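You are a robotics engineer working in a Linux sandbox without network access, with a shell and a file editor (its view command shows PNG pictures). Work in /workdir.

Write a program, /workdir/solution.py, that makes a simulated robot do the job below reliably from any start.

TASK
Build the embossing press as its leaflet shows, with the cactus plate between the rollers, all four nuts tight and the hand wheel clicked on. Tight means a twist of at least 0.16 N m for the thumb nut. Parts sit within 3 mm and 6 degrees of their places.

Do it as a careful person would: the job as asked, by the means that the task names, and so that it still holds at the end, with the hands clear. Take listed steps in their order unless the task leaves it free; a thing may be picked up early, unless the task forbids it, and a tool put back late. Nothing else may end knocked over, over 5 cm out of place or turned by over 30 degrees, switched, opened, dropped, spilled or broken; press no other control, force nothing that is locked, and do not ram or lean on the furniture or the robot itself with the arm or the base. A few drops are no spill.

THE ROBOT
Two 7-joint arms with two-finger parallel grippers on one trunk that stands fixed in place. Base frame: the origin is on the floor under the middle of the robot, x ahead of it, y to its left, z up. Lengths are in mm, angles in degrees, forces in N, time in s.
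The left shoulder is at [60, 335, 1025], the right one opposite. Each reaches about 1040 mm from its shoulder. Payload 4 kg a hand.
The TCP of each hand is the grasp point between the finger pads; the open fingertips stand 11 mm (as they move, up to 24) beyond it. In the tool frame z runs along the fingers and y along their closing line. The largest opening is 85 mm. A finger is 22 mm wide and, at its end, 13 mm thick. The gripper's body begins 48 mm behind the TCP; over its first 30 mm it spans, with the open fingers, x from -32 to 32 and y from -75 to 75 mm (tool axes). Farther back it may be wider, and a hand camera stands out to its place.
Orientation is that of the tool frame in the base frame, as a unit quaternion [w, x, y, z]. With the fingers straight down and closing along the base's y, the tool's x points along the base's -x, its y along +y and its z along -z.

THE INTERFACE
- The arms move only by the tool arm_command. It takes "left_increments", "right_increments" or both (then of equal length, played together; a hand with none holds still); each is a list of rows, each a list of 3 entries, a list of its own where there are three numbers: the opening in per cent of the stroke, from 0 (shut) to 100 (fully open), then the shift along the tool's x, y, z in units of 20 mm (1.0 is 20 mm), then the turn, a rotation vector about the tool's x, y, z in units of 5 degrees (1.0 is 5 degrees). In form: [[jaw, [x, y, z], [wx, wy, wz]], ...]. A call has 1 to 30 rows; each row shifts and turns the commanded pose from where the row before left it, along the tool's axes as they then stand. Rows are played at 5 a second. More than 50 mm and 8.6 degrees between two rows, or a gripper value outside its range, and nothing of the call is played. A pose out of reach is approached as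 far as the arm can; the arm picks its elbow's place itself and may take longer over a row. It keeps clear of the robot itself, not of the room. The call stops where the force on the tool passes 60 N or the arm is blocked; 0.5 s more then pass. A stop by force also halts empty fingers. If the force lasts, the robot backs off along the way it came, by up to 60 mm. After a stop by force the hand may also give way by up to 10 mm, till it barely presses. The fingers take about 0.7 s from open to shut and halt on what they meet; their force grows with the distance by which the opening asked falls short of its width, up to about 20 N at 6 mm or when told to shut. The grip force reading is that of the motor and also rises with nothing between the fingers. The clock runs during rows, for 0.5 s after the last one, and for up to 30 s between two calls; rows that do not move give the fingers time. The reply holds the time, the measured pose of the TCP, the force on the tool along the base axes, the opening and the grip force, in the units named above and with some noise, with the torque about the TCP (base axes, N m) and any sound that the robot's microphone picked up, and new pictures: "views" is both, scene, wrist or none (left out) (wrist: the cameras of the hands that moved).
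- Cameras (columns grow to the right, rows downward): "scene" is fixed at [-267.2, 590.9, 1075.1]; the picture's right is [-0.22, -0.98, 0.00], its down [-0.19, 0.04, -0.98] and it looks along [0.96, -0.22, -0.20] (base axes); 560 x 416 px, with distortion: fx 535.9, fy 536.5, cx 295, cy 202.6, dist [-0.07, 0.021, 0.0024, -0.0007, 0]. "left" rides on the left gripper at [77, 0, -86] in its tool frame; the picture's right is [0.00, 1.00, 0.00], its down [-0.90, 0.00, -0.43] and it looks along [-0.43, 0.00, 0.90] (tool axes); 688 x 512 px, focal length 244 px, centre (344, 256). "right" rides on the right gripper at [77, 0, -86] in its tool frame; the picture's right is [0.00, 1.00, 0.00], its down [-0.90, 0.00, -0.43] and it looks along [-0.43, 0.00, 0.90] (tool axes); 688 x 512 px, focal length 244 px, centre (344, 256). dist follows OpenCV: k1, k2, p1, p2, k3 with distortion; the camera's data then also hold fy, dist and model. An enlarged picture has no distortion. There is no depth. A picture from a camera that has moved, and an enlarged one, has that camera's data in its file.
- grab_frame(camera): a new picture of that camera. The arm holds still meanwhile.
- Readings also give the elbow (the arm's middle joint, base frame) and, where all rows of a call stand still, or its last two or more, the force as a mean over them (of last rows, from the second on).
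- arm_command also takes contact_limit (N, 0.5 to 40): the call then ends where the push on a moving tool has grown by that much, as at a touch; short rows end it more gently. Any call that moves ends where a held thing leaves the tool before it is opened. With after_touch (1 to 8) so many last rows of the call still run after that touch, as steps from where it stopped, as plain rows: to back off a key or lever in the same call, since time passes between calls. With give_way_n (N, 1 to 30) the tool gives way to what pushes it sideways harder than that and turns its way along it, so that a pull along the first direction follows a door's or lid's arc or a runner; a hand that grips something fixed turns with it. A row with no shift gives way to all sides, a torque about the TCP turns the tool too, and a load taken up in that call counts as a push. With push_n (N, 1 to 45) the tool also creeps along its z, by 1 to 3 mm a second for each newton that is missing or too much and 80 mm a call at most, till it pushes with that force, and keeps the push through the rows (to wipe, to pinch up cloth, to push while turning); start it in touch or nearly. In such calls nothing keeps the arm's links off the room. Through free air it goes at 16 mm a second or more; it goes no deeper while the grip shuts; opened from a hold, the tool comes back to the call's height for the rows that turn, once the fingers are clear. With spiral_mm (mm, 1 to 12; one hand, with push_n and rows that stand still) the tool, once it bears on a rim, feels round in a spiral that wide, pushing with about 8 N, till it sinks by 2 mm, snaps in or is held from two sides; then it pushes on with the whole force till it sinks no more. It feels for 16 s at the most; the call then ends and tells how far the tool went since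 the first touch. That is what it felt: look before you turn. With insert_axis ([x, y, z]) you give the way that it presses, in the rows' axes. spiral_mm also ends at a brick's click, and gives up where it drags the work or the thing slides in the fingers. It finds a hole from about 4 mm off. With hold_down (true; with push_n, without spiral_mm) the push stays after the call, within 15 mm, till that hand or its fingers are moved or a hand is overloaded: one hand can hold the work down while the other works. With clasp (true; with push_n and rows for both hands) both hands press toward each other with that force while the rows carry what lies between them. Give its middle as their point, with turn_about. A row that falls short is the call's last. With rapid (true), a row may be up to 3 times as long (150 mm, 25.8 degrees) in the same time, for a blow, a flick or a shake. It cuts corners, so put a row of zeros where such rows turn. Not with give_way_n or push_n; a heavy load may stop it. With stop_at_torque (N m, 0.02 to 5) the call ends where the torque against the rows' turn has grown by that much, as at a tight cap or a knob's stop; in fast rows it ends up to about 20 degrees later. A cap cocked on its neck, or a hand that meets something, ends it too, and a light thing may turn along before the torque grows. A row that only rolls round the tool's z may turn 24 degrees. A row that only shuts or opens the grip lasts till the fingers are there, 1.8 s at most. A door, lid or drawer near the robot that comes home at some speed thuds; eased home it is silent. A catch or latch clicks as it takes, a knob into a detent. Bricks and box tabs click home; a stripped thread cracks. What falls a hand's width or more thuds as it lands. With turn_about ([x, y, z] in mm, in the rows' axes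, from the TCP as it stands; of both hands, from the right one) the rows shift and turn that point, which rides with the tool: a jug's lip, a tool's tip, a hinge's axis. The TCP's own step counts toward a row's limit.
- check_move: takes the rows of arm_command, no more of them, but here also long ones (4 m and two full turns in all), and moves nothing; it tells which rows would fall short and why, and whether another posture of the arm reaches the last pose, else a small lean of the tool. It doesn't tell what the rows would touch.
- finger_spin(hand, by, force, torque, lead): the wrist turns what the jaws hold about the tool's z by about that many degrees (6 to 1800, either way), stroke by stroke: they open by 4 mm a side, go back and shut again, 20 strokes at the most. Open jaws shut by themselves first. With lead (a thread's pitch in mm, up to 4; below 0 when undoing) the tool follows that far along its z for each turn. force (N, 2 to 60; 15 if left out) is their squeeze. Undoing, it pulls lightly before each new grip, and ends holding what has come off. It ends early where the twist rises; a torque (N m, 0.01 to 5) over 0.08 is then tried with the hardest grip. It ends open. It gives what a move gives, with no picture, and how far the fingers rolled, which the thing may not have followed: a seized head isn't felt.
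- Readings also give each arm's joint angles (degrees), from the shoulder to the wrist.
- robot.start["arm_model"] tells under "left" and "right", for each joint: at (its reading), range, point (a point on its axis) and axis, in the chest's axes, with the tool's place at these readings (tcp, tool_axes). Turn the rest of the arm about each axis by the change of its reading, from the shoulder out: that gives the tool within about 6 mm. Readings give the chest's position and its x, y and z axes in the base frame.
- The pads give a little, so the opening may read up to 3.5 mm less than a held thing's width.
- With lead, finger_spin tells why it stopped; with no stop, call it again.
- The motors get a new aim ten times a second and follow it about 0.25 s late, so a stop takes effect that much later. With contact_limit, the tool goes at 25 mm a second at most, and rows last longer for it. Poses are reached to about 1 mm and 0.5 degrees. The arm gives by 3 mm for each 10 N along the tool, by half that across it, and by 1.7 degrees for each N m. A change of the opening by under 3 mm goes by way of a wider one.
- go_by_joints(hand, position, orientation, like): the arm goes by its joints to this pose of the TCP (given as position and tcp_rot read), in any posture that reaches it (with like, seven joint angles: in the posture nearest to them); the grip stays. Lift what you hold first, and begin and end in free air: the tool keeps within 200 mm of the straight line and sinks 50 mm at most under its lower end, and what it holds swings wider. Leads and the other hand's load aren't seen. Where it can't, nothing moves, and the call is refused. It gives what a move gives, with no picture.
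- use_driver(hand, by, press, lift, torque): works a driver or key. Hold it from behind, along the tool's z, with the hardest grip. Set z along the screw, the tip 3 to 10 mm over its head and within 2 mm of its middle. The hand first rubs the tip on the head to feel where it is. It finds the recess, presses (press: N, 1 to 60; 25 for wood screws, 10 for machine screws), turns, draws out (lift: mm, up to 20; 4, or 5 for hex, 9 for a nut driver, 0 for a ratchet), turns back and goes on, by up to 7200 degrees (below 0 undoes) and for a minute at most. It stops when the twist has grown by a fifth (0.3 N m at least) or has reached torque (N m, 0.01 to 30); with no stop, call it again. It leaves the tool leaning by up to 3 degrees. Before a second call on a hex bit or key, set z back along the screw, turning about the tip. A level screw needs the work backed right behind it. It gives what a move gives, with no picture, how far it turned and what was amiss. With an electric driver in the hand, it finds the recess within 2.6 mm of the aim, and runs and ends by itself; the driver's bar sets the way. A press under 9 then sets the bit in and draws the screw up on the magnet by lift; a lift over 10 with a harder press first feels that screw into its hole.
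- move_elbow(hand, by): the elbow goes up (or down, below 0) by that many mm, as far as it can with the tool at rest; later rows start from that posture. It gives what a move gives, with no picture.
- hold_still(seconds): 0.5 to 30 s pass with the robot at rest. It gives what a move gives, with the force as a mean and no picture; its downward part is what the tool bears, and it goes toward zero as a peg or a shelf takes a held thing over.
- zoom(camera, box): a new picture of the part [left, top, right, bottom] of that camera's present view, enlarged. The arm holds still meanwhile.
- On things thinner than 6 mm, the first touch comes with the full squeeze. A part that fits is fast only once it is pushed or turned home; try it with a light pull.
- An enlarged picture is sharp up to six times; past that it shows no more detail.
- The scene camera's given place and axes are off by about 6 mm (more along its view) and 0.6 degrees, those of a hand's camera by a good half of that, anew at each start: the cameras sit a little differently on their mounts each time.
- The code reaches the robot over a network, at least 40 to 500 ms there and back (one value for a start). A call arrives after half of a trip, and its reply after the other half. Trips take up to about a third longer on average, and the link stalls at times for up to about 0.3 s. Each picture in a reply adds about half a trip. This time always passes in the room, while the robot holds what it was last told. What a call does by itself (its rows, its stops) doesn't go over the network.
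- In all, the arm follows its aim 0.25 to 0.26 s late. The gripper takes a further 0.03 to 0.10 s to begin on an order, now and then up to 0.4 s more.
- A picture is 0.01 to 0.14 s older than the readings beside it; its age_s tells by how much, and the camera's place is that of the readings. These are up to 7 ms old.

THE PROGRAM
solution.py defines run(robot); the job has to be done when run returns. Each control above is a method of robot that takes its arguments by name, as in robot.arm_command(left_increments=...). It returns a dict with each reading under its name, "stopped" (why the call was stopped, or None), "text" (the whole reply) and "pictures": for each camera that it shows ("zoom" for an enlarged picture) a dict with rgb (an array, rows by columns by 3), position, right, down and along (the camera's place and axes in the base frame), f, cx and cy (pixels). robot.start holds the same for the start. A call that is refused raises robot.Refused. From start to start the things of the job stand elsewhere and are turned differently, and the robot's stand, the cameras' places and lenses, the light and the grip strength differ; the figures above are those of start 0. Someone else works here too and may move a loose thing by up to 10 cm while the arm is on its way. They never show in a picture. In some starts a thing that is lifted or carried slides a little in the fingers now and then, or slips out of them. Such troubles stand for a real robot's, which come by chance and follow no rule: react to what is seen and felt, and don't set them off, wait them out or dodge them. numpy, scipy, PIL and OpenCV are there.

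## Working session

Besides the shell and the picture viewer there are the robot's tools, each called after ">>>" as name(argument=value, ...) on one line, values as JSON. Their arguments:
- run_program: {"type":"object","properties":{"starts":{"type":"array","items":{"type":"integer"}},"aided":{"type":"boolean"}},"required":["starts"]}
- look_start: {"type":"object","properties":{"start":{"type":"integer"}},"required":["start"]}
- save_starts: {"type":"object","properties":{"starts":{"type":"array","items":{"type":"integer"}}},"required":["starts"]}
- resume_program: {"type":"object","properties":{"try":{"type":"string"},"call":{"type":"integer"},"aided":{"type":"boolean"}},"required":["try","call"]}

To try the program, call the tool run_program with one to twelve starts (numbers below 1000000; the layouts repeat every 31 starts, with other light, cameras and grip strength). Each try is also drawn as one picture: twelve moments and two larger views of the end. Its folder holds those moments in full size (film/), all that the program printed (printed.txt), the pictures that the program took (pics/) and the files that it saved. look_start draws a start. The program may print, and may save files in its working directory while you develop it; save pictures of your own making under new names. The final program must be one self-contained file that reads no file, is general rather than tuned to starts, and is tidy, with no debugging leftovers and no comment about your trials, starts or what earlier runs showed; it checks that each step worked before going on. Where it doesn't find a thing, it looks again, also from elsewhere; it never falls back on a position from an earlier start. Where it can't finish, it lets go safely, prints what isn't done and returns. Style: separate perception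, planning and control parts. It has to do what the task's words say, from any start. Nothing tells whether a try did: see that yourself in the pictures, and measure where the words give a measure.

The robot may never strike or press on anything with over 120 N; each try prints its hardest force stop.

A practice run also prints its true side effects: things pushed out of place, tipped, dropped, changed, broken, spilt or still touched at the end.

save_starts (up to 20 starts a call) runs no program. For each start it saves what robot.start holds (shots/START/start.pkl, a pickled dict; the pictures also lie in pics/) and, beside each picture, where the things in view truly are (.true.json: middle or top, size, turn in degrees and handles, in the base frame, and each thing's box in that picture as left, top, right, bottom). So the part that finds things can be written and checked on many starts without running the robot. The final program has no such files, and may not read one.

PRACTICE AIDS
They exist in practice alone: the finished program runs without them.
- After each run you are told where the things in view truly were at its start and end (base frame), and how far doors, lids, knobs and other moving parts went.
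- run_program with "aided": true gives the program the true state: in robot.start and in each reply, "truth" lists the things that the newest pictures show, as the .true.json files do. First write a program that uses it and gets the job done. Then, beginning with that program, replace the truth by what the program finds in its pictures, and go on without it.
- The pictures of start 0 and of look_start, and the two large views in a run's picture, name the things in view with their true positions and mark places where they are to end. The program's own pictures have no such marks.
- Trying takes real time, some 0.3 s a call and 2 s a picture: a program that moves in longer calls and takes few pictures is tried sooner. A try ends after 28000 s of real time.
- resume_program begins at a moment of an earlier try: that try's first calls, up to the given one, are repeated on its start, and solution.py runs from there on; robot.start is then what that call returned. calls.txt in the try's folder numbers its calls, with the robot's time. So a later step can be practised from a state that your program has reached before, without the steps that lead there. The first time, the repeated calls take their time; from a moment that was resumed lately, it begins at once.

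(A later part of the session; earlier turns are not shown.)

```bash
cd /workdir; cat src/30_scene.py
```

```text
# ======================================================================================
# Perception: what lies where
# ======================================================================================

def ramp(values, low, high):
    return np.clip((values - low) / (high - low), 0, 1).astype(np.float32)


def blur(image, sigma):
    return cv2.GaussianBlur(image, (0, 0), sigma)


def grown(mask, pixels):
    return cv2.dilate(mask, np.ones((2 * round(pixels) + 1,) * 2, np.uint8))


def depth_within(mask):
    return cv2.distanceTransform(np.asarray(mask, np.uint8), cv2.DIST_L2, 3)


def opened(mask, radius):
    """What is left of a mask when all that is thinner than a disc is taken away."""
    return depth_within(depth_within(mask) < radius) <= radius


def closed(mask, radius):
    return ~opened(~mask, radius)


class Colours:
    """For each colour of the kit, how much each pixel of a view looks like it beside the grey bench."""

    def __init__(self, view, bench):
        log = np.log(blur(view.rgb.astype(np.float32), 1.0) + 4)
        red, blue, light = log[..., 0] - log[..., 1], log[..., 2] - log[..., 1], log[..., 1]
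        grey = (abs(red) < 0.11) & (abs(blue) < 0.11) & (bench > 0)
        if grey.sum() < 2000:
            grey = view.clear > 0
        plain = grey & (light >= np.percentile(light[grey][::7], 40))
        red, blue = red - np.median(red[plain][::7]), blue - np.median(blue[plain][::7])
        light = light - self.bench_light(view, light, grey & (abs(blue - red) < 0.06))
        tint = np.maximum(abs(red), abs(blue))
        self.green = ramp(np.maximum(red, blue), -0.08, -0.16)
        self.masks = {
            "gold": ramp(blue, -0.33, -0.45) * ramp(red, 0.04, 0.1) * ramp(red, 0.62, 0.52),
            "wood": ramp(blue, -0.11, -0.17) * ramp(blue, -0.45, -0.35) * ramp(red, 0.09, 0.13) * ramp(red, 0.36, 0.28),
            "red": ramp(red, 0.4, 0.55) * ramp(blue, 0.1, 0.0) * ramp(blue, -0.5, -0.35),
            "black": ramp(light, -0.75, -1.05) * ramp(tint, 0.3, 0.2),
            "slate": ramp(light, -0.1, -0.25) * ramp(light, -1.2, -0.95) * ramp(blue - red, 0.02, 0.07) * ramp(tint, 0.2, 0.15),
            "steel": ramp(light, -0.9, -0.6) * ramp(tint, 0.16, 0.11),
            "bare": ramp(abs(light), 0.45, 0.3) * ramp(tint, 0.09, 0.06),
            "cream": np.maximum(ramp(light + 3 * (red - blue), 0.25, 0.4) * ramp(tint, 0.19, 0.15), self.green),
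        }
        dx, dy = (cv2.Sobel(view.log, cv2.CV_32F, *order) / 8 for order in ((1, 0), (0, 1)))
        xx, yy, xy = (np.einsum("ijk,ijk->ij", a, b) for a, b in ((dx, dx), (dy, dy), (dx, dy)))
        self.grain = np.dstack([xx - yy, 2 * xy]) / (xx + yy + 0.03 ** 2)[..., None]

    @staticmethod
    def bench_light(view, light, grey):
        """The bare bench's brightness all over the picture, shade included."""
        cell = 16
        small = np.where(grey, light, np.nan)[cell // 2::cell, cell // 2::cell]
        reach = int(np.clip(65 / view.bench_pixel / cell, 3, 14))
        padded = np.pad(small, reach, constant_values=np.nan)
        windows = np.sort(np.lib.stride_tricks.sliding_window_view(padded, (2 * reach + 1,) * 2)
                          .reshape(*small.shape, -1), axis=2)
        counts = np.isfinite(windows).sum(2, keepdims=True)
        local = np.take_along_axis(windows, (0.6 * counts).astype(int), 2)[..., 0]
        local = np.where(counts[..., 0] > 5, local, np.median(light[grey] if grey.any() else light))
        return cv2.resize(blur(local.astype(np.float32), 1.0), tuple(view.size))


def find_leaflets(views):
    """The leaflets at the back of the bench, found by the step from grey to white along their feet."""
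    cell = 3.0
    xs, ys = np.meshgrid(np.arange(-950, BENCH_RIGHT, cell), np.arange(125, 230, cell))
    kernel = np.pad(np.ones(round(420 / cell) + 1), 10, constant_values=-0.5)[None]
    found = []
    for yaw in (0, -3, 3):
        axes = shift(y=160) @ turn(Z, yaw) @ shift(y=-160)
        steps, seen = np.zeros(xs.shape), np.zeros(xs.shape)
        for view in views:
            near, far = (view.sample(view.log, apply(axes, np.stack([xs, ys + y, 0 * xs], -1)), np.nan).min(2)
                         for y in (-3, 3))
            valid = np.isfinite(far - near) & (view.sample(view.clear, apply(axes, np.stack([xs, ys, 0 * xs], -1))) > 0.9)
            steps += np.where(valid, ramp(far - near, 0.05, 0.3) - 0.45, 0)
            seen += valid
        score = cv2.filter2D(steps / np.maximum(seen, 1), -1, kernel, borderType=cv2.BORDER_CONSTANT)
        for _ in range(2):
            peak = np.unravel_index(score.argmax(), score.shape)
            found.append((score[peak], axes @ shift(xs[peak], ys[peak])))
            score[abs(xs - xs[peak]) < 430] = 0
    leaflets = []
    for score, place in sorted(found, key=lambda pair: -pair[0]):
        if score > 4 and all(length(place[:3, 3] - other[:3, 3]) > 400 for other in leaflets):
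            leaflets.append(fit(LEAFLET.shape, place, views, (5, 3), (5, 3, 0.1, 0.1, 0.1, 1)).place)
    return leaflets


def resting_turns(kind, rest):
    """The orientations in which to look for a thing that rests in a certain way."""
    upright = rotation(swing(rest, Z) if rest[2] > -0.5 else 180 * X)
    low, high = kind.headings
    if kind.round_axis is not None and abs(kind.round_axis @ rest) > 0.5:
        high = low + 1
    elif kind is PLATE or any(abs(axis @ rest) > 0.5 for axis in kind.flips):
        high = low + 180
    step = float(np.clip(400 / kind.radius, 3, 15))
    return [rotation(a * Z) @ upright for a in np.arange(low, high, step)]


def match(kind, view, layers, seed, height, turns):
    """Slides the thing's outline, at each orientation, over the picture round a pixel.

    The layers hold the thing's colour and the direction of the picture's edges. Gives pairs of a
    score and a pose, the best first.
    """
    origin = view.cast(seed, height)
    scale = min(1.0, view.pixel_size(origin) / max(0.9, kind.radius / 36))
    half = int(1.2 * kind.radius / view.pixel_size(origin) * scale) + 5
    slide = half * 2 // 3
    side = 2 * (half + slide) + 1
    warp = np.array([[3 * scale, 0, 0], [0, 3 * scale, 0]], float)
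    warp[:, 2] = 3 * (half + slide - seed * scale) + 1
    window = cv2.warpAffine(layers, warp, (3 * side,) * 2, borderValue=(0.45, 0, 0))
    window = cv2.resize(window, (side, side), interpolation=cv2.INTER_AREA)
    window[..., 1:] = 2 * blur(window[..., 1:], 1.0)
    found = []
    for axes in turns:
        place = pose(origin, axes)
        polygons = [(polygon - seed) * scale + half for polygon in view.outline(kind.shape, place, kind.colour)]
        inside = paint(polygons, (2 * half + 1,) * 2)
        rim = (grown(inside, 4) - grown(inside, 1)) * (kind.colour != "steel")
        template = np.zeros((*inside.shape, 3), np.float32)
        template[..., 0] = 0.7 * inside / (inside.sum() + 1) - 0.3 * rim / (rim.sum() + 1)
        points, tangents = kind.shape.edges(apply(inverse(place), view.eye))
        pixels = view.project(apply(place, points))
        dx, dy = unit(view.project(apply(place, points + 0.1 * tangents)) - pixels).T
        u, v = np.clip(np.round((pixels - seed) * scale + half), 0, 2 * half).astype(int).T
        np.add.at(template[..., 1:], (v, u), np.stack([dy * dy - dx * dx, -2 * dx * dy], 1) * 0.6 / (len(u) + 1))
        _, score, _, peak = cv2.minMaxLoc(cv2.matchTemplate(window, template, cv2.TM_CCORR))
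        found.append((score, pose(view.cast(seed + (np.array(peak) - slide) / scale, origin[2]), axes)))
    return sorted(found, key=lambda pair: -pair[0])


@dataclass(eq=False)
class Thing:
    """A thing at a place. The score tells how well the pictures bear it out, and pixel how sharp they were."""
    kind: Kind
    place: np.ndarray
    score: float = 1.0
    pixel: float = 0.0

    @property
    def position(self):
        return self.place[:3, 3]

    @property
    def cloud(self):
        return apply(self.place, self.kind.shape.cloud)

    def lies_on(self, other):
        """Whether a part of this thing is right above the other."""
        local = apply(inverse(other.place), self.cloud)
        below = apply(inverse(other.place), other.position - 1e4 * Z)
        return other.kind.shape.hides(local, below, margin=-1.0).sum() > 5 and self.position[2] > other.position[2]


class Scene:
    """The press with the parts seated in it, the things found lying about, and a plan of the bench top."""

    PASSABLE, GOOD = 0.5, 0.72
    CELL = 3.0

    def __init__(self):
        self.seated = []
        self.things = []
        xs, ys = np.meshgrid(np.arange(-490, BENCH_RIGHT, self.CELL), np.arange(BENCH_FRONT, BENCH_BACK, self.CELL))
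        self.cells = np.stack([xs, ys, 0 * xs], -1)
        self.bare = np.zeros(xs.shape, bool)
        self.wood = np.zeros(xs.shape, bool)

    def all(self, kind):
        return [thing for thing in self.things if thing.kind is kind]

    def solids(self, without=()):
        return [(FRAME, np.eye(4))] + [(thing.kind.shape, thing.place) for thing in self.seated + self.things
                                       if thing not in without]

    def clouds(self, without=()):
        """Points on all that stands on the bench. Where tall things haven't been found yet, they fill the room."""
        clouds = [apply(place, shape.cloud) for shape, place in self.solids(without)]
        clouds += [self.cells[self.wood] + height * Z for height in (3, 11)]
        leaflets = [leaflet.position[0] for leaflet in self.all(LEAFLET)]
        unknown = [(UNKNOWN_LEFT, self.all(BOARD)), (UNKNOWN_BACK_LEFT, min(leaflets, default=0) < -400),
                   (UNKNOWN_BACK, max(leaflets, default=-400) > -400)]
        return clouds + [shape.cloud for shape, found in unknown if not found]

    def hidden(self, points, eye, without=()):
        """The share of the points that things hide from an eye."""
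        hidden = np.zeros(len(points), bool)
        for shape, place in self.solids(without):
            if shape in (FRAME, LEAFLET.shape, BOARD.shape):
                hidden |= shape.hides(apply(inverse(place), points), apply(inverse(place), eye))
        return hidden.mean()

    def free_spots(self, radius, without=()):
        """Well-spaced points of bare bench with so much room round them, each with the room that it has."""
        free = np.pad(self.bare & ~self.wood, 1)
        for shape, place in self.solids(without):
            outline = cv2.convexHull(((apply(place, shape.corners) - self.cells[0, 0])[:, :2] / self.CELL + 1).astype(np.float32))
            free &= paint([outline[:, 0]], free.shape[::-1]) == 0
        room = depth_within(free)[1:-1, 1:-1] * self.CELL
        spots = []
        while room.max() > radius:
            peak = np.unravel_index(room.argmax(), room.shape)
            spots.append((self.cells[peak], room[peak]))
            room[np.linalg.norm(self.cells - self.cells[peak], axis=2) < 30] = 0
        return spots

    def blockers(self, views, point, radius):
        """The solids that may hide something round a point."""
        def in_the_way(view, corners):
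            pixels, reach = view.project(corners) - view.project(point), radius / view.pixel_size(point)
            return (pixels.max(0) > -reach).all() and (pixels.min(0) < reach).all()

        return [(shape, place) for shape, place in self.solids()
                if any(in_the_way(view, apply(place, shape.corners)) for view in views)]

    def bench_pixels(self, view):
        """The pixels that show the bench top or what lies on it."""
        pixels = np.stack(np.meshgrid(*[np.arange(0, n, 4) + 1.5 for n in view.size]), -1)
        x, y, _ = np.moveaxis(view.cast(pixels, 0), 2, 0)
        on_top = (x > self.cells[0, 0, 0]) & (x < BENCH_RIGHT) & (y > BENCH_FRONT + 3) & (y < BENCH_BACK)
        mask = cv2.resize(on_top.astype(np.float32), tuple(view.size), interpolation=cv2.INTER_NEAREST) * view.clear
        return mask * (1 - covered(view, [(LEAFLET.shape, leaflet.place) for leaflet in self.all(LEAFLET)]))

    def colours(self, view):
        if view.colours is None:
            view.colours = Colours(view, self.bench_pixels(view))
        return view.colours

    def fill(self, kind, place, view, blockers):
        """How much of the thing's outline has its colour, and what share of it the view can show."""
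        polygons = view.outline(kind.shape, place, kind.colour)
        low, high = np.vstack(polygons).min(0), np.vstack(polygons).max(0)
        stride = (high - low).max() / 24 + 1e-6
        rows, columns = np.nonzero(paint([(polygon - low) / stride for polygon in polygons], (25, 25)))
        points = view.cast(low + stride * np.stack([columns, rows], 1), place[2, 3])
        colour = view.sample(self.colours(view).masks[kind.colour], points)
        shown = view.sample(view.clear, points) > 0.9
        for shape, other in blockers:
            local = inverse(other)
            shown &= (colour > 0.5) | ~shape.hides(apply(local, points), apply(local, view.eye), margin=0.5)
        return float(colour[shown].sum() / (shown.sum() + 1e-6)), float(shown.mean())

    def rated(self, kind, guess, views, reaches, slack, blockers):
        result = fit(kind.shape, guess, views, reaches, slack, blockers=blockers)
        fills, shown = np.array([self.fill(kind, result.place, view, blockers) for view in views]).T
        fill = fills @ shown / (shown.sum() + 1e-6)
        score = result.support * min(1.0, fill / 0.75) * min(1.0, 0.5 + shown.max())
        return Thing(kind, result.place, score * (kind.lowest(result.place) > -2.5), views[0].pixel_size(result.place[:3, 3]))

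    def lying(self, kind, guess, views, blockers):
        """Fits a thing that rests in one of its usual ways, if the guess is near one."""
        for (up, height), same in itertools.product(kind.rests, kind.symmetries):
            axis = (guess @ same)[:3, :3] @ up
            if angle(axis, Z) < 9 and abs(guess[2, 3] - height) < 4:
                start = pose(views[0].slide(guess[:3, 3], height), rotation(swing(axis, Z)) @ guess[:3, :3])
                return self.rated(kind, start, views, (max(3, kind.radius / 10), 2, 1), LEVEL, blockers)
        return None

    def leaning(self, kind, guess, views, blockers):
        """Fits a thing at any height and tilt near the guess."""
        reaches = (max(4, kind.radius / 9), 3, 1.5, 1)
        best = self.rated(kind, guess, views, reaches, FREE, blockers)
        axes = [unit(axis * [1, 1, 0]) for axis in kind.squared(guess)[:3, :3].T if abs(axis[2]) < 0.6]
        angles = {PLATE: (15, 32), NUT: (25, 50), WHEEL: (15, 28)}.get(kind, (14,))
        for lean in [0 * Z] + [sign * a * axis for a in angles for axis in axes for sign in SIGNS]:
            if best.score > 0.88:
                break
            start = pose(guess[:3, 3], rotation(lean) @ guess[:3, :3])
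            height = start[2, 3] - kind.lowest(start) + (0 if lean.any() else 12) + 3.5 * (kind is WHEEL)
            start[:3, 3] = views[0].slide(start[:3, 3], height)
            best = max(best, self.rated(kind, start, views, reaches, FREE, blockers), key=lambda thing: thing.score)
        return best

    def locate(self, kind, guess, views, flat=None):
        """Fits a thing near a guess, as resting in a usual way unless the pictures speak against it."""
        blockers = self.blockers(views, guess[:3, 3], 1.3 * kind.radius)
        best = flat = flat or self.lying(kind, guess, views, blockers)
        if not flat or kind is not BOARD and flat.score < (0.93 if kind in (FEED_TABLE, PLATE, CAP_BAR) else 0.8):
            free = self.leaning(kind, flat.place if flat else guess, views, blockers)
            flat = flat or self.lying(kind, free.place, views, blockers)
            best = flat if flat and flat.score > free.score - (0.05 if len(views) > 1 else 0.12) else free
        if kind.near_flip is not None:
            slack = LEVEL if best is flat else FREE
            flipped = self.rated(kind, kind.squared(best.place) @ turn(kind.near_flip, 180), views, (3, 2, 1), slack, blockers)
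            best = flipped if flipped.score > best.score + 0.1 * (kind is NUT) * np.sign(best.place[2, 2]) else best
        return best

    def seeds(self, kind, view, anywhere):
        """Yields pixels near which an unknown thing of the kind may lie, with the layers for matching."""
        colours, pixel = self.colours(view), view.bench_pixel
        bench, tried = self.bench_pixels(view), np.zeros(view.size[::-1], np.uint8)
        known = None
        for _ in range(12):
            if known != len(self.things):
                known = len(self.things)
                alike = [(thing.kind.shape, thing.place) for thing in self.things + self.seated
                         if kind.colour in thing.kind.shape.colours or thing.kind is BOARD and kind is not FEED_TABLE]
                free = bench * (1 - grown(covered(view, alike), 1.5 / pixel))
                colour = colours.masks[kind.colour] * free
                patches = colour > 0.5
                if kind is STEEL_ROLLER and anywhere:
                    patches &= closed(patches & (np.linalg.norm(colours.grain, axis=2) > 0.4), 16 / pixel)
                elif kind is STEEL_ROLLER:
                    patches &= closed(colours.masks["wood"] > 0.5, 20 / pixel)
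                patches = opened(closed(patches, (20 if kind is BOARD else 3) / pixel), kind.girth / 2 / pixel)
                if not patches.any():
                    return
                weight = cv2.blur(cv2.blur(patches.astype(np.float32), (round(kind.radius / pixel),) * 2), (9, 9)) * patches
                unknown = np.maximum(covered(view, self.solids()), 1 - view.clear) * (colour < 0.5)
                layers = np.dstack([colour + 0.45 * unknown, colours.grain * free[..., None]])
            _, strength, _, seed = cv2.minMaxLoc(weight * (1 - tried))
            if strength < 0.15:
                return
            cv2.circle(tried, seed, round(0.9 * kind.radius / pixel), 1, -1)
            yield np.array(seed, float), layers

    def search(self, kind, views, anywhere=False):
        """Adds the things of a kind that the first view shows and that aren't known yet."""
        for seed, layers in self.seeds(kind, views[0], anywhere):
            best = None
            for up, height in kind.rests:
                found = match(kind, views[0], layers, seed, height, resting_turns(kind, up))
                blockers = self.blockers(views, found[0][1][:3, 3], 1.3 * kind.radius)
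                for score, guess in found[:2]:
                    if score > max(0.65, found[0][0] - 0.04):
                        thing = self.lying(kind, guess, views, blockers)
                        best = thing if best is None or thing.score > best.score + 0.05 else best
                note("   seed", kind.name, seed, round(found[0][0], 2), best and round(best.score, 2))
                if found[0][0] < 0.45 or best and best.score > self.GOOD:
                    break
            if best and best.score > 0.25:
                self.add(self.locate(kind, best.place, views, best))

    def add(self, new):
        """Enters a thing unless a better-founded one of its colour takes its room; worse ones are dropped."""
        rivals = [thing for thing in self.things if thing.kind.colour == new.kind.colour
                  and length(thing.position - new.position) < 0.9 * min(thing.kind.radius, new.kind.radius)]
        if new.score > self.PASSABLE and all(thing.score < new.score for thing in rivals):
            note("   new", new.kind.name, show(new.place), round(new.score, 2))
            self.things = [thing for thing in self.things if thing not in rivals] + [new]

    def review(self, thing, views):
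        """Corrects a known thing by new views that show it well enough. A doubtful one is taken off the list
        and given back, so that a search may find something better there."""
        self.things.remove(thing)
        blockers = self.blockers(views, thing.position, 1.3 * thing.kind.radius)
        fills, shown = np.array([self.fill(thing.kind, thing.place, view, blockers) for view in views]).T
        sharper = views[0].pixel_size(thing.position) < 1.3 * thing.pixel
        if shown.min() > 0.6 and (sharper or fills.max() < 0.6 or thing.score < self.GOOD):
            again = self.locate(thing.kind, thing.place, views) if fills.max() > 0.3 else Thing(thing.kind, thing.place, 0.0)
            note("   review", thing.kind.name, show(again.place), round(thing.score, 2), round(again.score, 2), fills)
            if len(views) > 1 or again.score > thing.score - 0.1 or again.score < 0.8 * self.PASSABLE:
                thing.place, thing.score, thing.pixel = again.place, again.score, again.pixel
            if thing.score < self.GOOD:
                return thing
        self.things.append(thing)
        return None

    def chart(self, views):
        """Enters in the plan where the views show bare bench and where a wooden holder."""
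        wood, through = np.zeros((2, *self.wood.shape), bool)
        for view in views:
            masks = self.colours(view).masks
            bench = self.bench_pixels(view) * (1 - grown(covered(view, self.solids()), 2 / view.bench_pixel))
            seen = {name: opened(masks[name] * bench > 0.5, 2.5 / view.bench_pixel).astype(np.float32)
                    for name in ("bare", "wood")}
            self.bare |= view.sample(seen["bare"], self.cells) > 0.5
            wood |= view.sample(seen["wood"], self.cells + 8 * Z) > 0.5
            through |= view.sample(seen["bare"], self.cells + 5 * Z) > 0.5
        self.wood = (self.wood | wood) & ~through

    def update(self, views, kinds=PARTS, anywhere=False):
        """Checks the known things against new views, drops those that have gone, and adds new ones."""
        for kind in kinds:
            doubtful = [self.review(thing, views) for thing in self.all(kind)]
            room = kind.count - sum(thing.kind is kind for thing in self.seated)
            if sum(thing.score > self.GOOD for thing in self.all(kind)) < room:
                self.search(kind, views, anywhere)
            for thing in filter(None, doubtful):
                self.add(thing)
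            surplus = sorted(self.all(kind), key=lambda thing: -thing.score)[room:]
            self.things = [thing for thing in self.things if thing not in surplus]
        self.chart(views)

    def plate_is_reversed(self, place, views):
        """Whether the cacti's tops point to the plate's -y: their crowns are broader than their feet."""
        u, v = np.meshgrid(np.arange(-82, 83.0), np.arange(-22, 23.0))
        points = apply(place, np.stack([u, v, 0 * u + 3], -1))
        return sum((view.sample(self.colours(view).green, points) * CACTUS_CUE(u, v)).sum() for view in views) < 0
```

```bash
cd /workdir; cat src/40_planning.py src/50_grips.py
```

```text
# ======================================================================================
# Planning: reach, clearance and paths
# ======================================================================================

UPPER_ARM, FOREARM, HAND = 421.0, 314.4, 309.5
JOINT_RADIUS = 62.0
WALLS = np.array([[-1, 0, 0, BENCH_RIGHT - 4], [0, -1, 0, BENCH_BACK - 4]])


def pointing(direction, camera_side):
    """The tool's axes with the fingers along a direction and the camera toward a side."""
    y = unit(np.cross(direction, camera_side))
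    return np.stack([np.cross(y, direction), y, direction], -1)


def level(azimuth):
    radians = np.radians(azimuth)
    return np.stack([np.cos(radians), np.sin(radians), 0 * radians], -1)


def links(shoulder, joints):
    """The poses of the elbow, the wrist and the tool at these joint angles."""
    azimuth, lean, swivel, flex, twist, bend, roll = joints
    elbow = shoulder @ turn(Z, azimuth) @ turn(Y, lean) @ turn(Z, swivel) @ shift(z=UPPER_ARM)
    wrist = elbow @ turn(Y, flex) @ shift(z=FOREARM) @ turn(Z, twist)
    return elbow, wrist, wrist @ turn(Y, bend) @ shift(z=HAND) @ turn(Z, 180 + roll)


class Posture:
    """How an arm stands, elbow up, with its tool at a pose or at each of a stack of poses.

    spare tells how far it is from its nearest limit; below 0 the pose is out of reach.
    """

    def __init__(self, shoulder, tool):
        tool = inverse(shoulder) @ tool
        fingers = tool[..., :3, 2]
        wrist = tool[..., :3, 3] - HAND * fingers
        stretch, azimuth = np.linalg.norm(wrist, axis=-1), heading(wrist)
        along = (UPPER_ARM ** 2 - FOREARM ** 2 + stretch ** 2) / (2 * stretch)
        lean = angle(wrist, Z) - np.degrees(np.arccos(np.minimum(along / UPPER_ARM, 1)))
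        elbow = UPPER_ARM * (np.sin(np.radians(lean))[..., None] * level(azimuth) + np.cos(np.radians(lean))[..., None] * Z)
        forearm, sideways = unit(wrist - elbow), level(azimuth + 90)
        twist = arctan(dot(fingers, sideways), dot(fingers, np.cross(sideways, forearm)))
        bend = angle(forearm, fingers)
        self.roll = -arctan(dot(forearm, tool[..., :3, 1]), dot(forearm, tool[..., :3, 0]))
        self.joints = np.stack([azimuth, lean, 0 * lean, angle(elbow, forearm), twist, bend, self.roll], -1)
        self.spare = np.min([(722 - stretch) / 2, (stretch - 290) / 2, 111 - bend, bend - 20, 125 - abs(twist),
                             163 - abs(self.roll), 120 - abs(azimuth)], 0)


class Obstacles:
    """What a hand has to keep clear of: the walls, and things given by points on their surfaces."""

    def __init__(self, clouds):
        self.points = np.vstack([np.zeros((0, 3)), *clouds])

    def near(self, point, radius):
        return Obstacles([self.points[np.linalg.norm(self.points - point, axis=1) < radius]])

    def clearance(self, tool, boxes, limit):
        """The least distance, up to a limit, from boxes given in the tool's axes to a thing or a wall."""
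        places, halves = (np.array(column) for column in zip(*boxes))
        centres, axes = places[:, :3, 3], places[:, :3, :3]
        normals = WALLS[:, :3] @ tool[:3, :3]
        gaps = WALLS @ tool[:, 3] + centres @ normals.T - (abs(normals @ axes) * halves[:, None]).sum(2)
        extents = (abs(axes) * halves[:, None]).sum(2) + limit
        local = apply(inverse(tool), self.points)
        local = local[((local > (centres - extents).min(0)) & (local < (centres + extents).max(0))).all(1)]
        beyond = abs((local - centres[:, None]) @ axes) - halves[:, None]
        distances = np.linalg.norm(np.maximum(beyond, 0), axis=2) + np.minimum(beyond.max(2), 0)
        return float(min(gaps.min(), distances.min(initial=limit)))


def height_over_bench(tool, boxes):
    """How far the lowest of the boxes is above the bench, for a tool pose or a stack of them."""
    up = tool[..., 2, :3]
    return tool[..., 2, 3] + np.min([up @ place[:3, 3] - abs(up @ place[:3, :3]) @ half for place, half in boxes], 0)


def wall_room(shoulder, joints):
    """The least distance from the elbow and the wrist to a wall."""
    return min((WALLS @ link[:, 3]).min() for link in links(shoulder, joints)[:2]) - JOINT_RADIUS


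def held_box(kind, hold):
    """A box round a thing in the hand; hold is the thing's pose in the tool's axes."""
    low, high = kind.shape.corners.min(0), kind.shape.corners.max(0)
    return hold @ pose((low + high) / 2), (high - low) / 2


def routes(arm, start, joints, goal, boxes, obstacles, margin=12.0):
    """Yields clear ways from a pose to a goal, the lowest first, as lists of stops for moves by the joints."""
    def lifted(tool, height):
        """The pose raised to a height, and drawn in as far as the arm's reach needs."""
        tool = moved(tool, max(0.0, height - tool[2, 3]) * Z)
        inward = unit((arm.shoulder - tool)[:3, 3] * [1, 1, 0])
        return moved(tool, 2.2 * max(0.0, 1 - Posture(arm.shoulder, tool).spare) * inward)

    def over_hub(tool, height):
        return pose((0, -70, height), tool[:3, :3])

    def candidates():
        yield []
        for height in min(start[2, 3], goal[2, 3]) + np.array([25, 50, 85, 130, 190, 260]):
            first, last = lifted(start, height), lifted(goal, height)
            yield from ([first], [last], [first, last])
            for middle in ([over_hub(start, height)], [over_hub(goal, height)],
                           [over_hub(start, height), over_hub(goal, height)]):
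                yield from (middle, [first, *middle, last])

    def room(tool, angles):
        return min(obstacles.clearance(tool, boxes, margin + 3), height_over_bench(tool, boxes),
                   wall_room(arm.shoulder, angles))

    def passable(a, b):
        (here, first), (there, last) = a, b
        errors = [tool[:3, 3] - links(arm.shoulder, angles)[2][:3, 3] for tool, angles in (a, b)]
        count = int(max(abs(last - first).max() / 6, difference(here, there)[0] / 14)) + 2
        for share in sorted(np.arange(1, count + 1) / count, key=lambda s: s * count % 4):
            angles = first + share * (last - first)
            tool = moved(links(arm.shoulder, angles)[2], errors[0] + share * (errors[1] - errors[0]))
            if tool[2, 3] < min(here[2, 3], there[2, 3]) - 45 or room(tool, angles) < needed:
                return False
        return True

    ends = (start, joints), (goal, Posture(arm.shoulder, goal).joints)
    needed = min([margin] + [room(*end) - 1.5 for end in ends])
    for stops in candidates():
        stops = [stop for stop in stops if min(difference(stop, end)[0] for end in (start, goal)) > 5]
        postures = [Posture(arm.shoulder, stop) for stop in stops]
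        nodes = [ends[0], *[(stop, posture.joints) for stop, posture in zip(stops, postures)], ends[1]]
        if all(posture.spare > -2 for posture in postures) and all(passable(*leg) for leg in itertools.pairwise(nodes)):
            yield [*stops, goal]


@functools.cache
def glances():
    """Directions from a camera to its target, each with tool axes that show the target above the fingers."""
    sights = [-Z] + [rotation(slant * level(a)) @ -Z for slant in (12, 24, 36, 48) for a in range(0, 360, 30)]
    turns = [CAMERA[:3, :3] @ rotation(bearing * Y) @ rotation(elevation * X)
             for elevation, bearing in ((28, 0), (20, 0), (12, 0), (15, 30), (15, -30))]
    found = [(sight, pointing(sight, level(azimuth + 7)) @ rotation(90 * Z) @ camera.T)
             for sight in sights for azimuth in range(0, 360, 20) for camera in turns]
    return tuple(np.array(column) for column in zip(*found))


def viewpoints(arm, points, distance, obstacles, hidden, earlier=(), wish=None):
    """Yields tool poses from which the hand's camera sees the points, the most fitting first.

    hidden tells what share of the points things hide from an eye. The camera keeps away from the
    earlier views' lines of sight. wish adds a cost for tool poses and their postures.
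    """
    target = points.mean(0)
    sights, axes = glances()
    tools = pose(target - distance * sights - axes @ CAMERA[:3, 3], axes)
    cameras, posture = tools @ CAMERA, Posture(arm.shoulder, tools)
    right, down, depth = np.moveaxis((points - cameras[:, None, :3, 3]) @ cameras[:, :3, :3], 2, 0)
    lost = ((down > 0.09 * depth) | (down < -depth) | (abs(right) > 1.35 * depth)).mean(1)
    cost = (200 * lost + 0.6 * angle(sights, -Z) + 0.3 * angle(axes[:, :, 2], -Z) + 2 * np.maximum(0, 12 - posture.spare)
            + abs(posture.joints - arm.joints).max(1) / 5 + (wish(tools, posture) if wish else 0))
    for view in earlier:
        cost += 3 * np.maximum(0, 32 - angle(sights, unit(target - view.eye)))
    distinct, which = np.unique(sights, axis=0, return_inverse=True)
    cost += 150 * np.array([hidden(points, target - distance * sight) for sight in distinct])[which.ravel()]
    boxes = hand_boxes(FULL_GAP)
    usable = np.nonzero((posture.spare > 2) & (height_over_bench(tools, boxes) > 35))[0]
    for k in usable[cost[usable].argsort()][:600]:
        if wall_room(arm.shoulder, posture.joints[k]) > 20 and obstacles.clearance(tools[k], boxes, 20) >= 20:
            yield tools[k]


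def parking_poses(arm):
    """Poses that keep an idle arm out of the other's way, the most fitting first."""
    rated = []
    for azimuth in range(-70, 41, 10):
        direction = level(azimuth * arm.outward)
        tool = arm.shoulder @ pose(310 * direction + 60 * Z, pointing(-Z, direction))
        rated.append((-Obstacles([]).clearance(tool, hand_boxes(FULL_GAP), 110) - 0.2 * azimuth, azimuth, tool))
    return [tool for _, _, tool in sorted(rated)]


# ======================================================================================
# Planning: grips and transfers
# ======================================================================================

APPROACH = 42.0
LIFT = 30.0
BENCH_GAP = 1.3


@dataclass
class Grips:
    """All grips on a kind of thing: the tool's pose in the thing's axes, the width held and a cost."""
    tools: np.ndarray
    widths: np.ndarray
    costs: np.ndarray


def approaches(kind, pinch):
    """Yields the distinct ways to come at a pair of faces, as the tool's axes at a point between them."""
    axis, met = np.eye(3)[pinch.axis], set()
    half_turns = [same for same in kind.symmetries if np.allclose(same @ same, np.eye(4))
                  and np.allclose(abs(same), np.eye(4))]
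    for degrees, sign, offset in itertools.product(np.arange(0, 360, 7.5), SIGNS, pinch.offsets):
        fingers = rotation(degrees * axis) @ np.roll(axis, 1)
        way = pose(offset, np.array([np.cross(sign * axis, fingers), sign * axis, fingers]).T)
        key = min(tuple((same @ way).round(3).flat) for same in half_turns)
        if key not in met:
            met.add(key)
            yield way


@functools.cache
def grips_on(kind):
    """A grip costs more the less of the faces the pads cover and the farther they are from the middle."""
    found = []
    for pinch in kind.pinches:
        face = np.array(list(itertools.product(*[np.arange(low + 0.5, high) if high > low else [0.0]
                                                 for low, high in pinch.spans])))
        ample = min(len(face), 22 * min(high - low for low, high in pinch.spans if high > low), 330)
        for way in approaches(kind, pinch):
            across, _, along = apply(inverse(way), face).T
            body = apply(inverse(way), kind.shape.cloud)
            deepest = body[abs(body[:, 0]) < 34, 2].min() + fingertip(pinch.width) + 44
            for bite in np.arange(pinch.least_bite, min(deepest, 12.5)):
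                pad = (abs(across) < 11) & (along < bite) & (along > bite - 36)
                if pad.sum() >= 16:
                    cost = (12 * max(0, np.log(ample / pad.sum())) + 0.5 * abs(face[pad].mean(0) @ way[:3, 0])
                            + 0.05 * abs(bite - 5) + 15 * (pinch is not kind.pinches[0]))
                    found.append((way @ shift(z=bite - fingertip(pinch.width)), pinch.width, cost))
    return Grips(*(np.array(column) for column in zip(*found)))


@dataclass
class Stance:
    """A hand at a thing: the tool's pose, the opening with which it comes or goes, and a cost."""
    tool: np.ndarray
    opening: float
    cost: float


class Stances:
    """For each grip on a thing at a place, how well an arm can stand there with it.

    The hand takes the thing up from there, or leaves it there after bringing it in along a way.
    """

    def __init__(self, arm, kind, place, obstacles, way_out=LIFT * Z, allowed=True, spinning=False):
        self.arm, self.grips, self.way_out, self.spinning = arm, grips_on(kind), way_out, spinning
        self.places = kind.squared(place) @ kind.symmetries
        self.obstacles = obstacles.near(place[:3, 3], 330)
        self.known = {}
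        downward = -self.grips.tools[:, :3, 2] @ self.places[:, 2, :3].T
        pairs = np.nonzero((downward > (0.999 if spinning else 0.42)) & np.reshape(allowed, (-1, 1)))
        tools, widths = self.places[pairs[1]] @ self.grips.tools[pairs[0]], self.grips.widths[pairs[0]]
        clear = np.zeros(len(tools), bool)
        for width in set(widths):
            own = widths == width
            for boxes, gap in ((hand_boxes(width)[:10], BENCH_GAP), (hand_boxes(width)[10:], 8),
                               (hand_boxes(min(width + 9, FULL_GAP))[:10], BENCH_GAP)):
                own[own] = height_over_bench(tools[own], boxes) > gap
            clear |= own
        tools, pairs = tools[clear], (pairs[0][clear], pairs[1][clear])
        posture = Posture(arm.shoulder, tools)
        spare = np.minimum(posture.spare, Posture(arm.shoulder, pose(tools[:, :3, 3] + way_out, tools[:, :3, :3])).spare)
        cost = (0.5 * angle(tools[:, :3, 2], -Z) + 1.5 * np.maximum(0, 8 - spare)
                + abs(posture.roll) / (6 if spinning else 40))
        self.costs = np.full(downward.shape, np.inf)
        self.costs[pairs] = np.where(spare > 0, cost, np.inf)
        self.least = self.costs.min(1)

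    def room(self, tool, width, opening, limit):
        """The least clearance of the hand at the thing, on its way out with it and on its way without."""
        checks = [(tool, opening), (tool, width)]
        checks += [(tool @ shift(z=-APPROACH * share), opening) for share in (0.3, 0.65, 1)]
        checks += [(moved(tool, self.way_out * share), width) for share in (0.3, 0.65, 1)]
        checks += [(tool @ turn(Z, a), opening) for a in range(30, 360, 30) if self.spinning]
        for place, gap in checks:
            limit = min(limit, self.obstacles.clearance(place, hand_boxes(gap), limit))
            if limit < 1:
                break
        return limit

    def best(self, grip):
        """The best clear stance with one of the grips, or None."""
        if grip not in self.known:
            found, width = None, self.grips.widths[grip]
            for k in self.costs[grip].argsort()[:14]:
                if self.costs[grip, k] >= (found.cost if found else np.inf):
                    break
                tool = self.places[k] @ self.grips.tools[grip]
                for spare, penalty in ((9, 4), (16, 0)):
                    opening = min(width + spare, FULL_GAP)
                    room = self.room(tool, width, opening, 5.0)
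                    if room < 1 or wall_room(self.arm.shoulder, Posture(self.arm.shoulder, tool).joints) < 15:
                        break
                    cost = self.costs[grip, k] + penalty + 3 * (5 - room)
                    if found is None or cost < found.cost:
                        found = Stance(tool, opening, cost)
            self.known[grip] = found
        return self.known[grip]


@dataclass
class Transfer:
    """How an arm takes a thing from one place to another. hold is the thing's pose in the tool's axes."""
    arm: object
    hold: np.ndarray
    width: float
    take: Stance
    leave: Stance
    cost: float


def plan_transfer(takes, leaves, bound=np.inf):
    """The best transfer by a grip that serves at both places and costs less than the bound, or None."""
    grips, best = takes.grips, None
    least = grips.costs + takes.least + leaves.least
    for tried, grip in enumerate(least.argsort()[:900]):
        if least[grip] >= bound - 2 or best and tried > 120:
            break
        leave = leaves.best(grip)
        take = leave and takes.best(grip)
        if take and grips.costs[grip] + take.cost + leave.cost < bound:
            bound = grips.costs[grip] + take.cost + leave.cost
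            best = Transfer(takes.arm, inverse(grips.tools[grip]), grips.widths[grip], take, leave, bound)
    return best


def seat_stances(arm, step, obstacles):
    """The stances in which an arm can bring a step's part home."""
    way_out = step.before_seat(step.standoff)[:3, 3] - step.seat[:3, 3]
    grips, spinning = grips_on(step.kind), step.kind is NUT
    allowed = grips.widths == step.kind.pinches[0].width
    if spinning:
        allowed &= abs(grips.tools[:, :2, 3]).max(1) < 0.1
    return Stances(arm, step.kind, step.seat, obstacles, way_out, allowed, spinning)


def plan_staging(arms, thing, spots, obstacles, seats=None):
    """A transfer that lays a thing on a free spot, or None. Given stances at its seat, the thing is
    laid so that it can go on from there; failing that, it is only turned on to another side."""
    kind = thing.kind
    takes = [Stances(arm, kind, thing.place, obstacles) for arm in arms]
    takes = [take for take in takes if np.isfinite(take.least).any()]
    now = max(kind.rests, key=lambda rest: (thing.place @ kind.symmetries)[:, 2, :3].dot(rest[0]).max())[0]
    others = [up for up, _ in kind.rests if abs(up @ now) < 0.5 and abs(up[2]) < 0.5]
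    for up, onward in [(Z, seats)] + [(up, None) for up in others if abs(now[2]) > 0.5]:
        best = None
        for spot in spots:
            for degrees in range(0, 360, 360 if kind.round_axis is not None and kind.round_axis @ up else 30):
                place = pose(spot, rotation(degrees * Z) @ rotation(swing(up, Z)))
                place[2, 3] -= kind.lowest(place)
                for take in takes:
                    leave = Stances(take.arm, kind, place, obstacles, allowed=np.isfinite(take.least))
                    transfer = plan_transfer(take, leave, best.cost if best else np.inf)
                    if transfer and onward:
                        then = plan_transfer(Stances(onward.arm, kind, place, obstacles, allowed=np.isfinite(onward.least)), onward)
                        transfer.cost += then.cost / 2 if then else np.inf
                    if transfer and transfer.cost < (best.cost if best else np.inf):
                        best = transfer
            if best:
                return best
    return None
```

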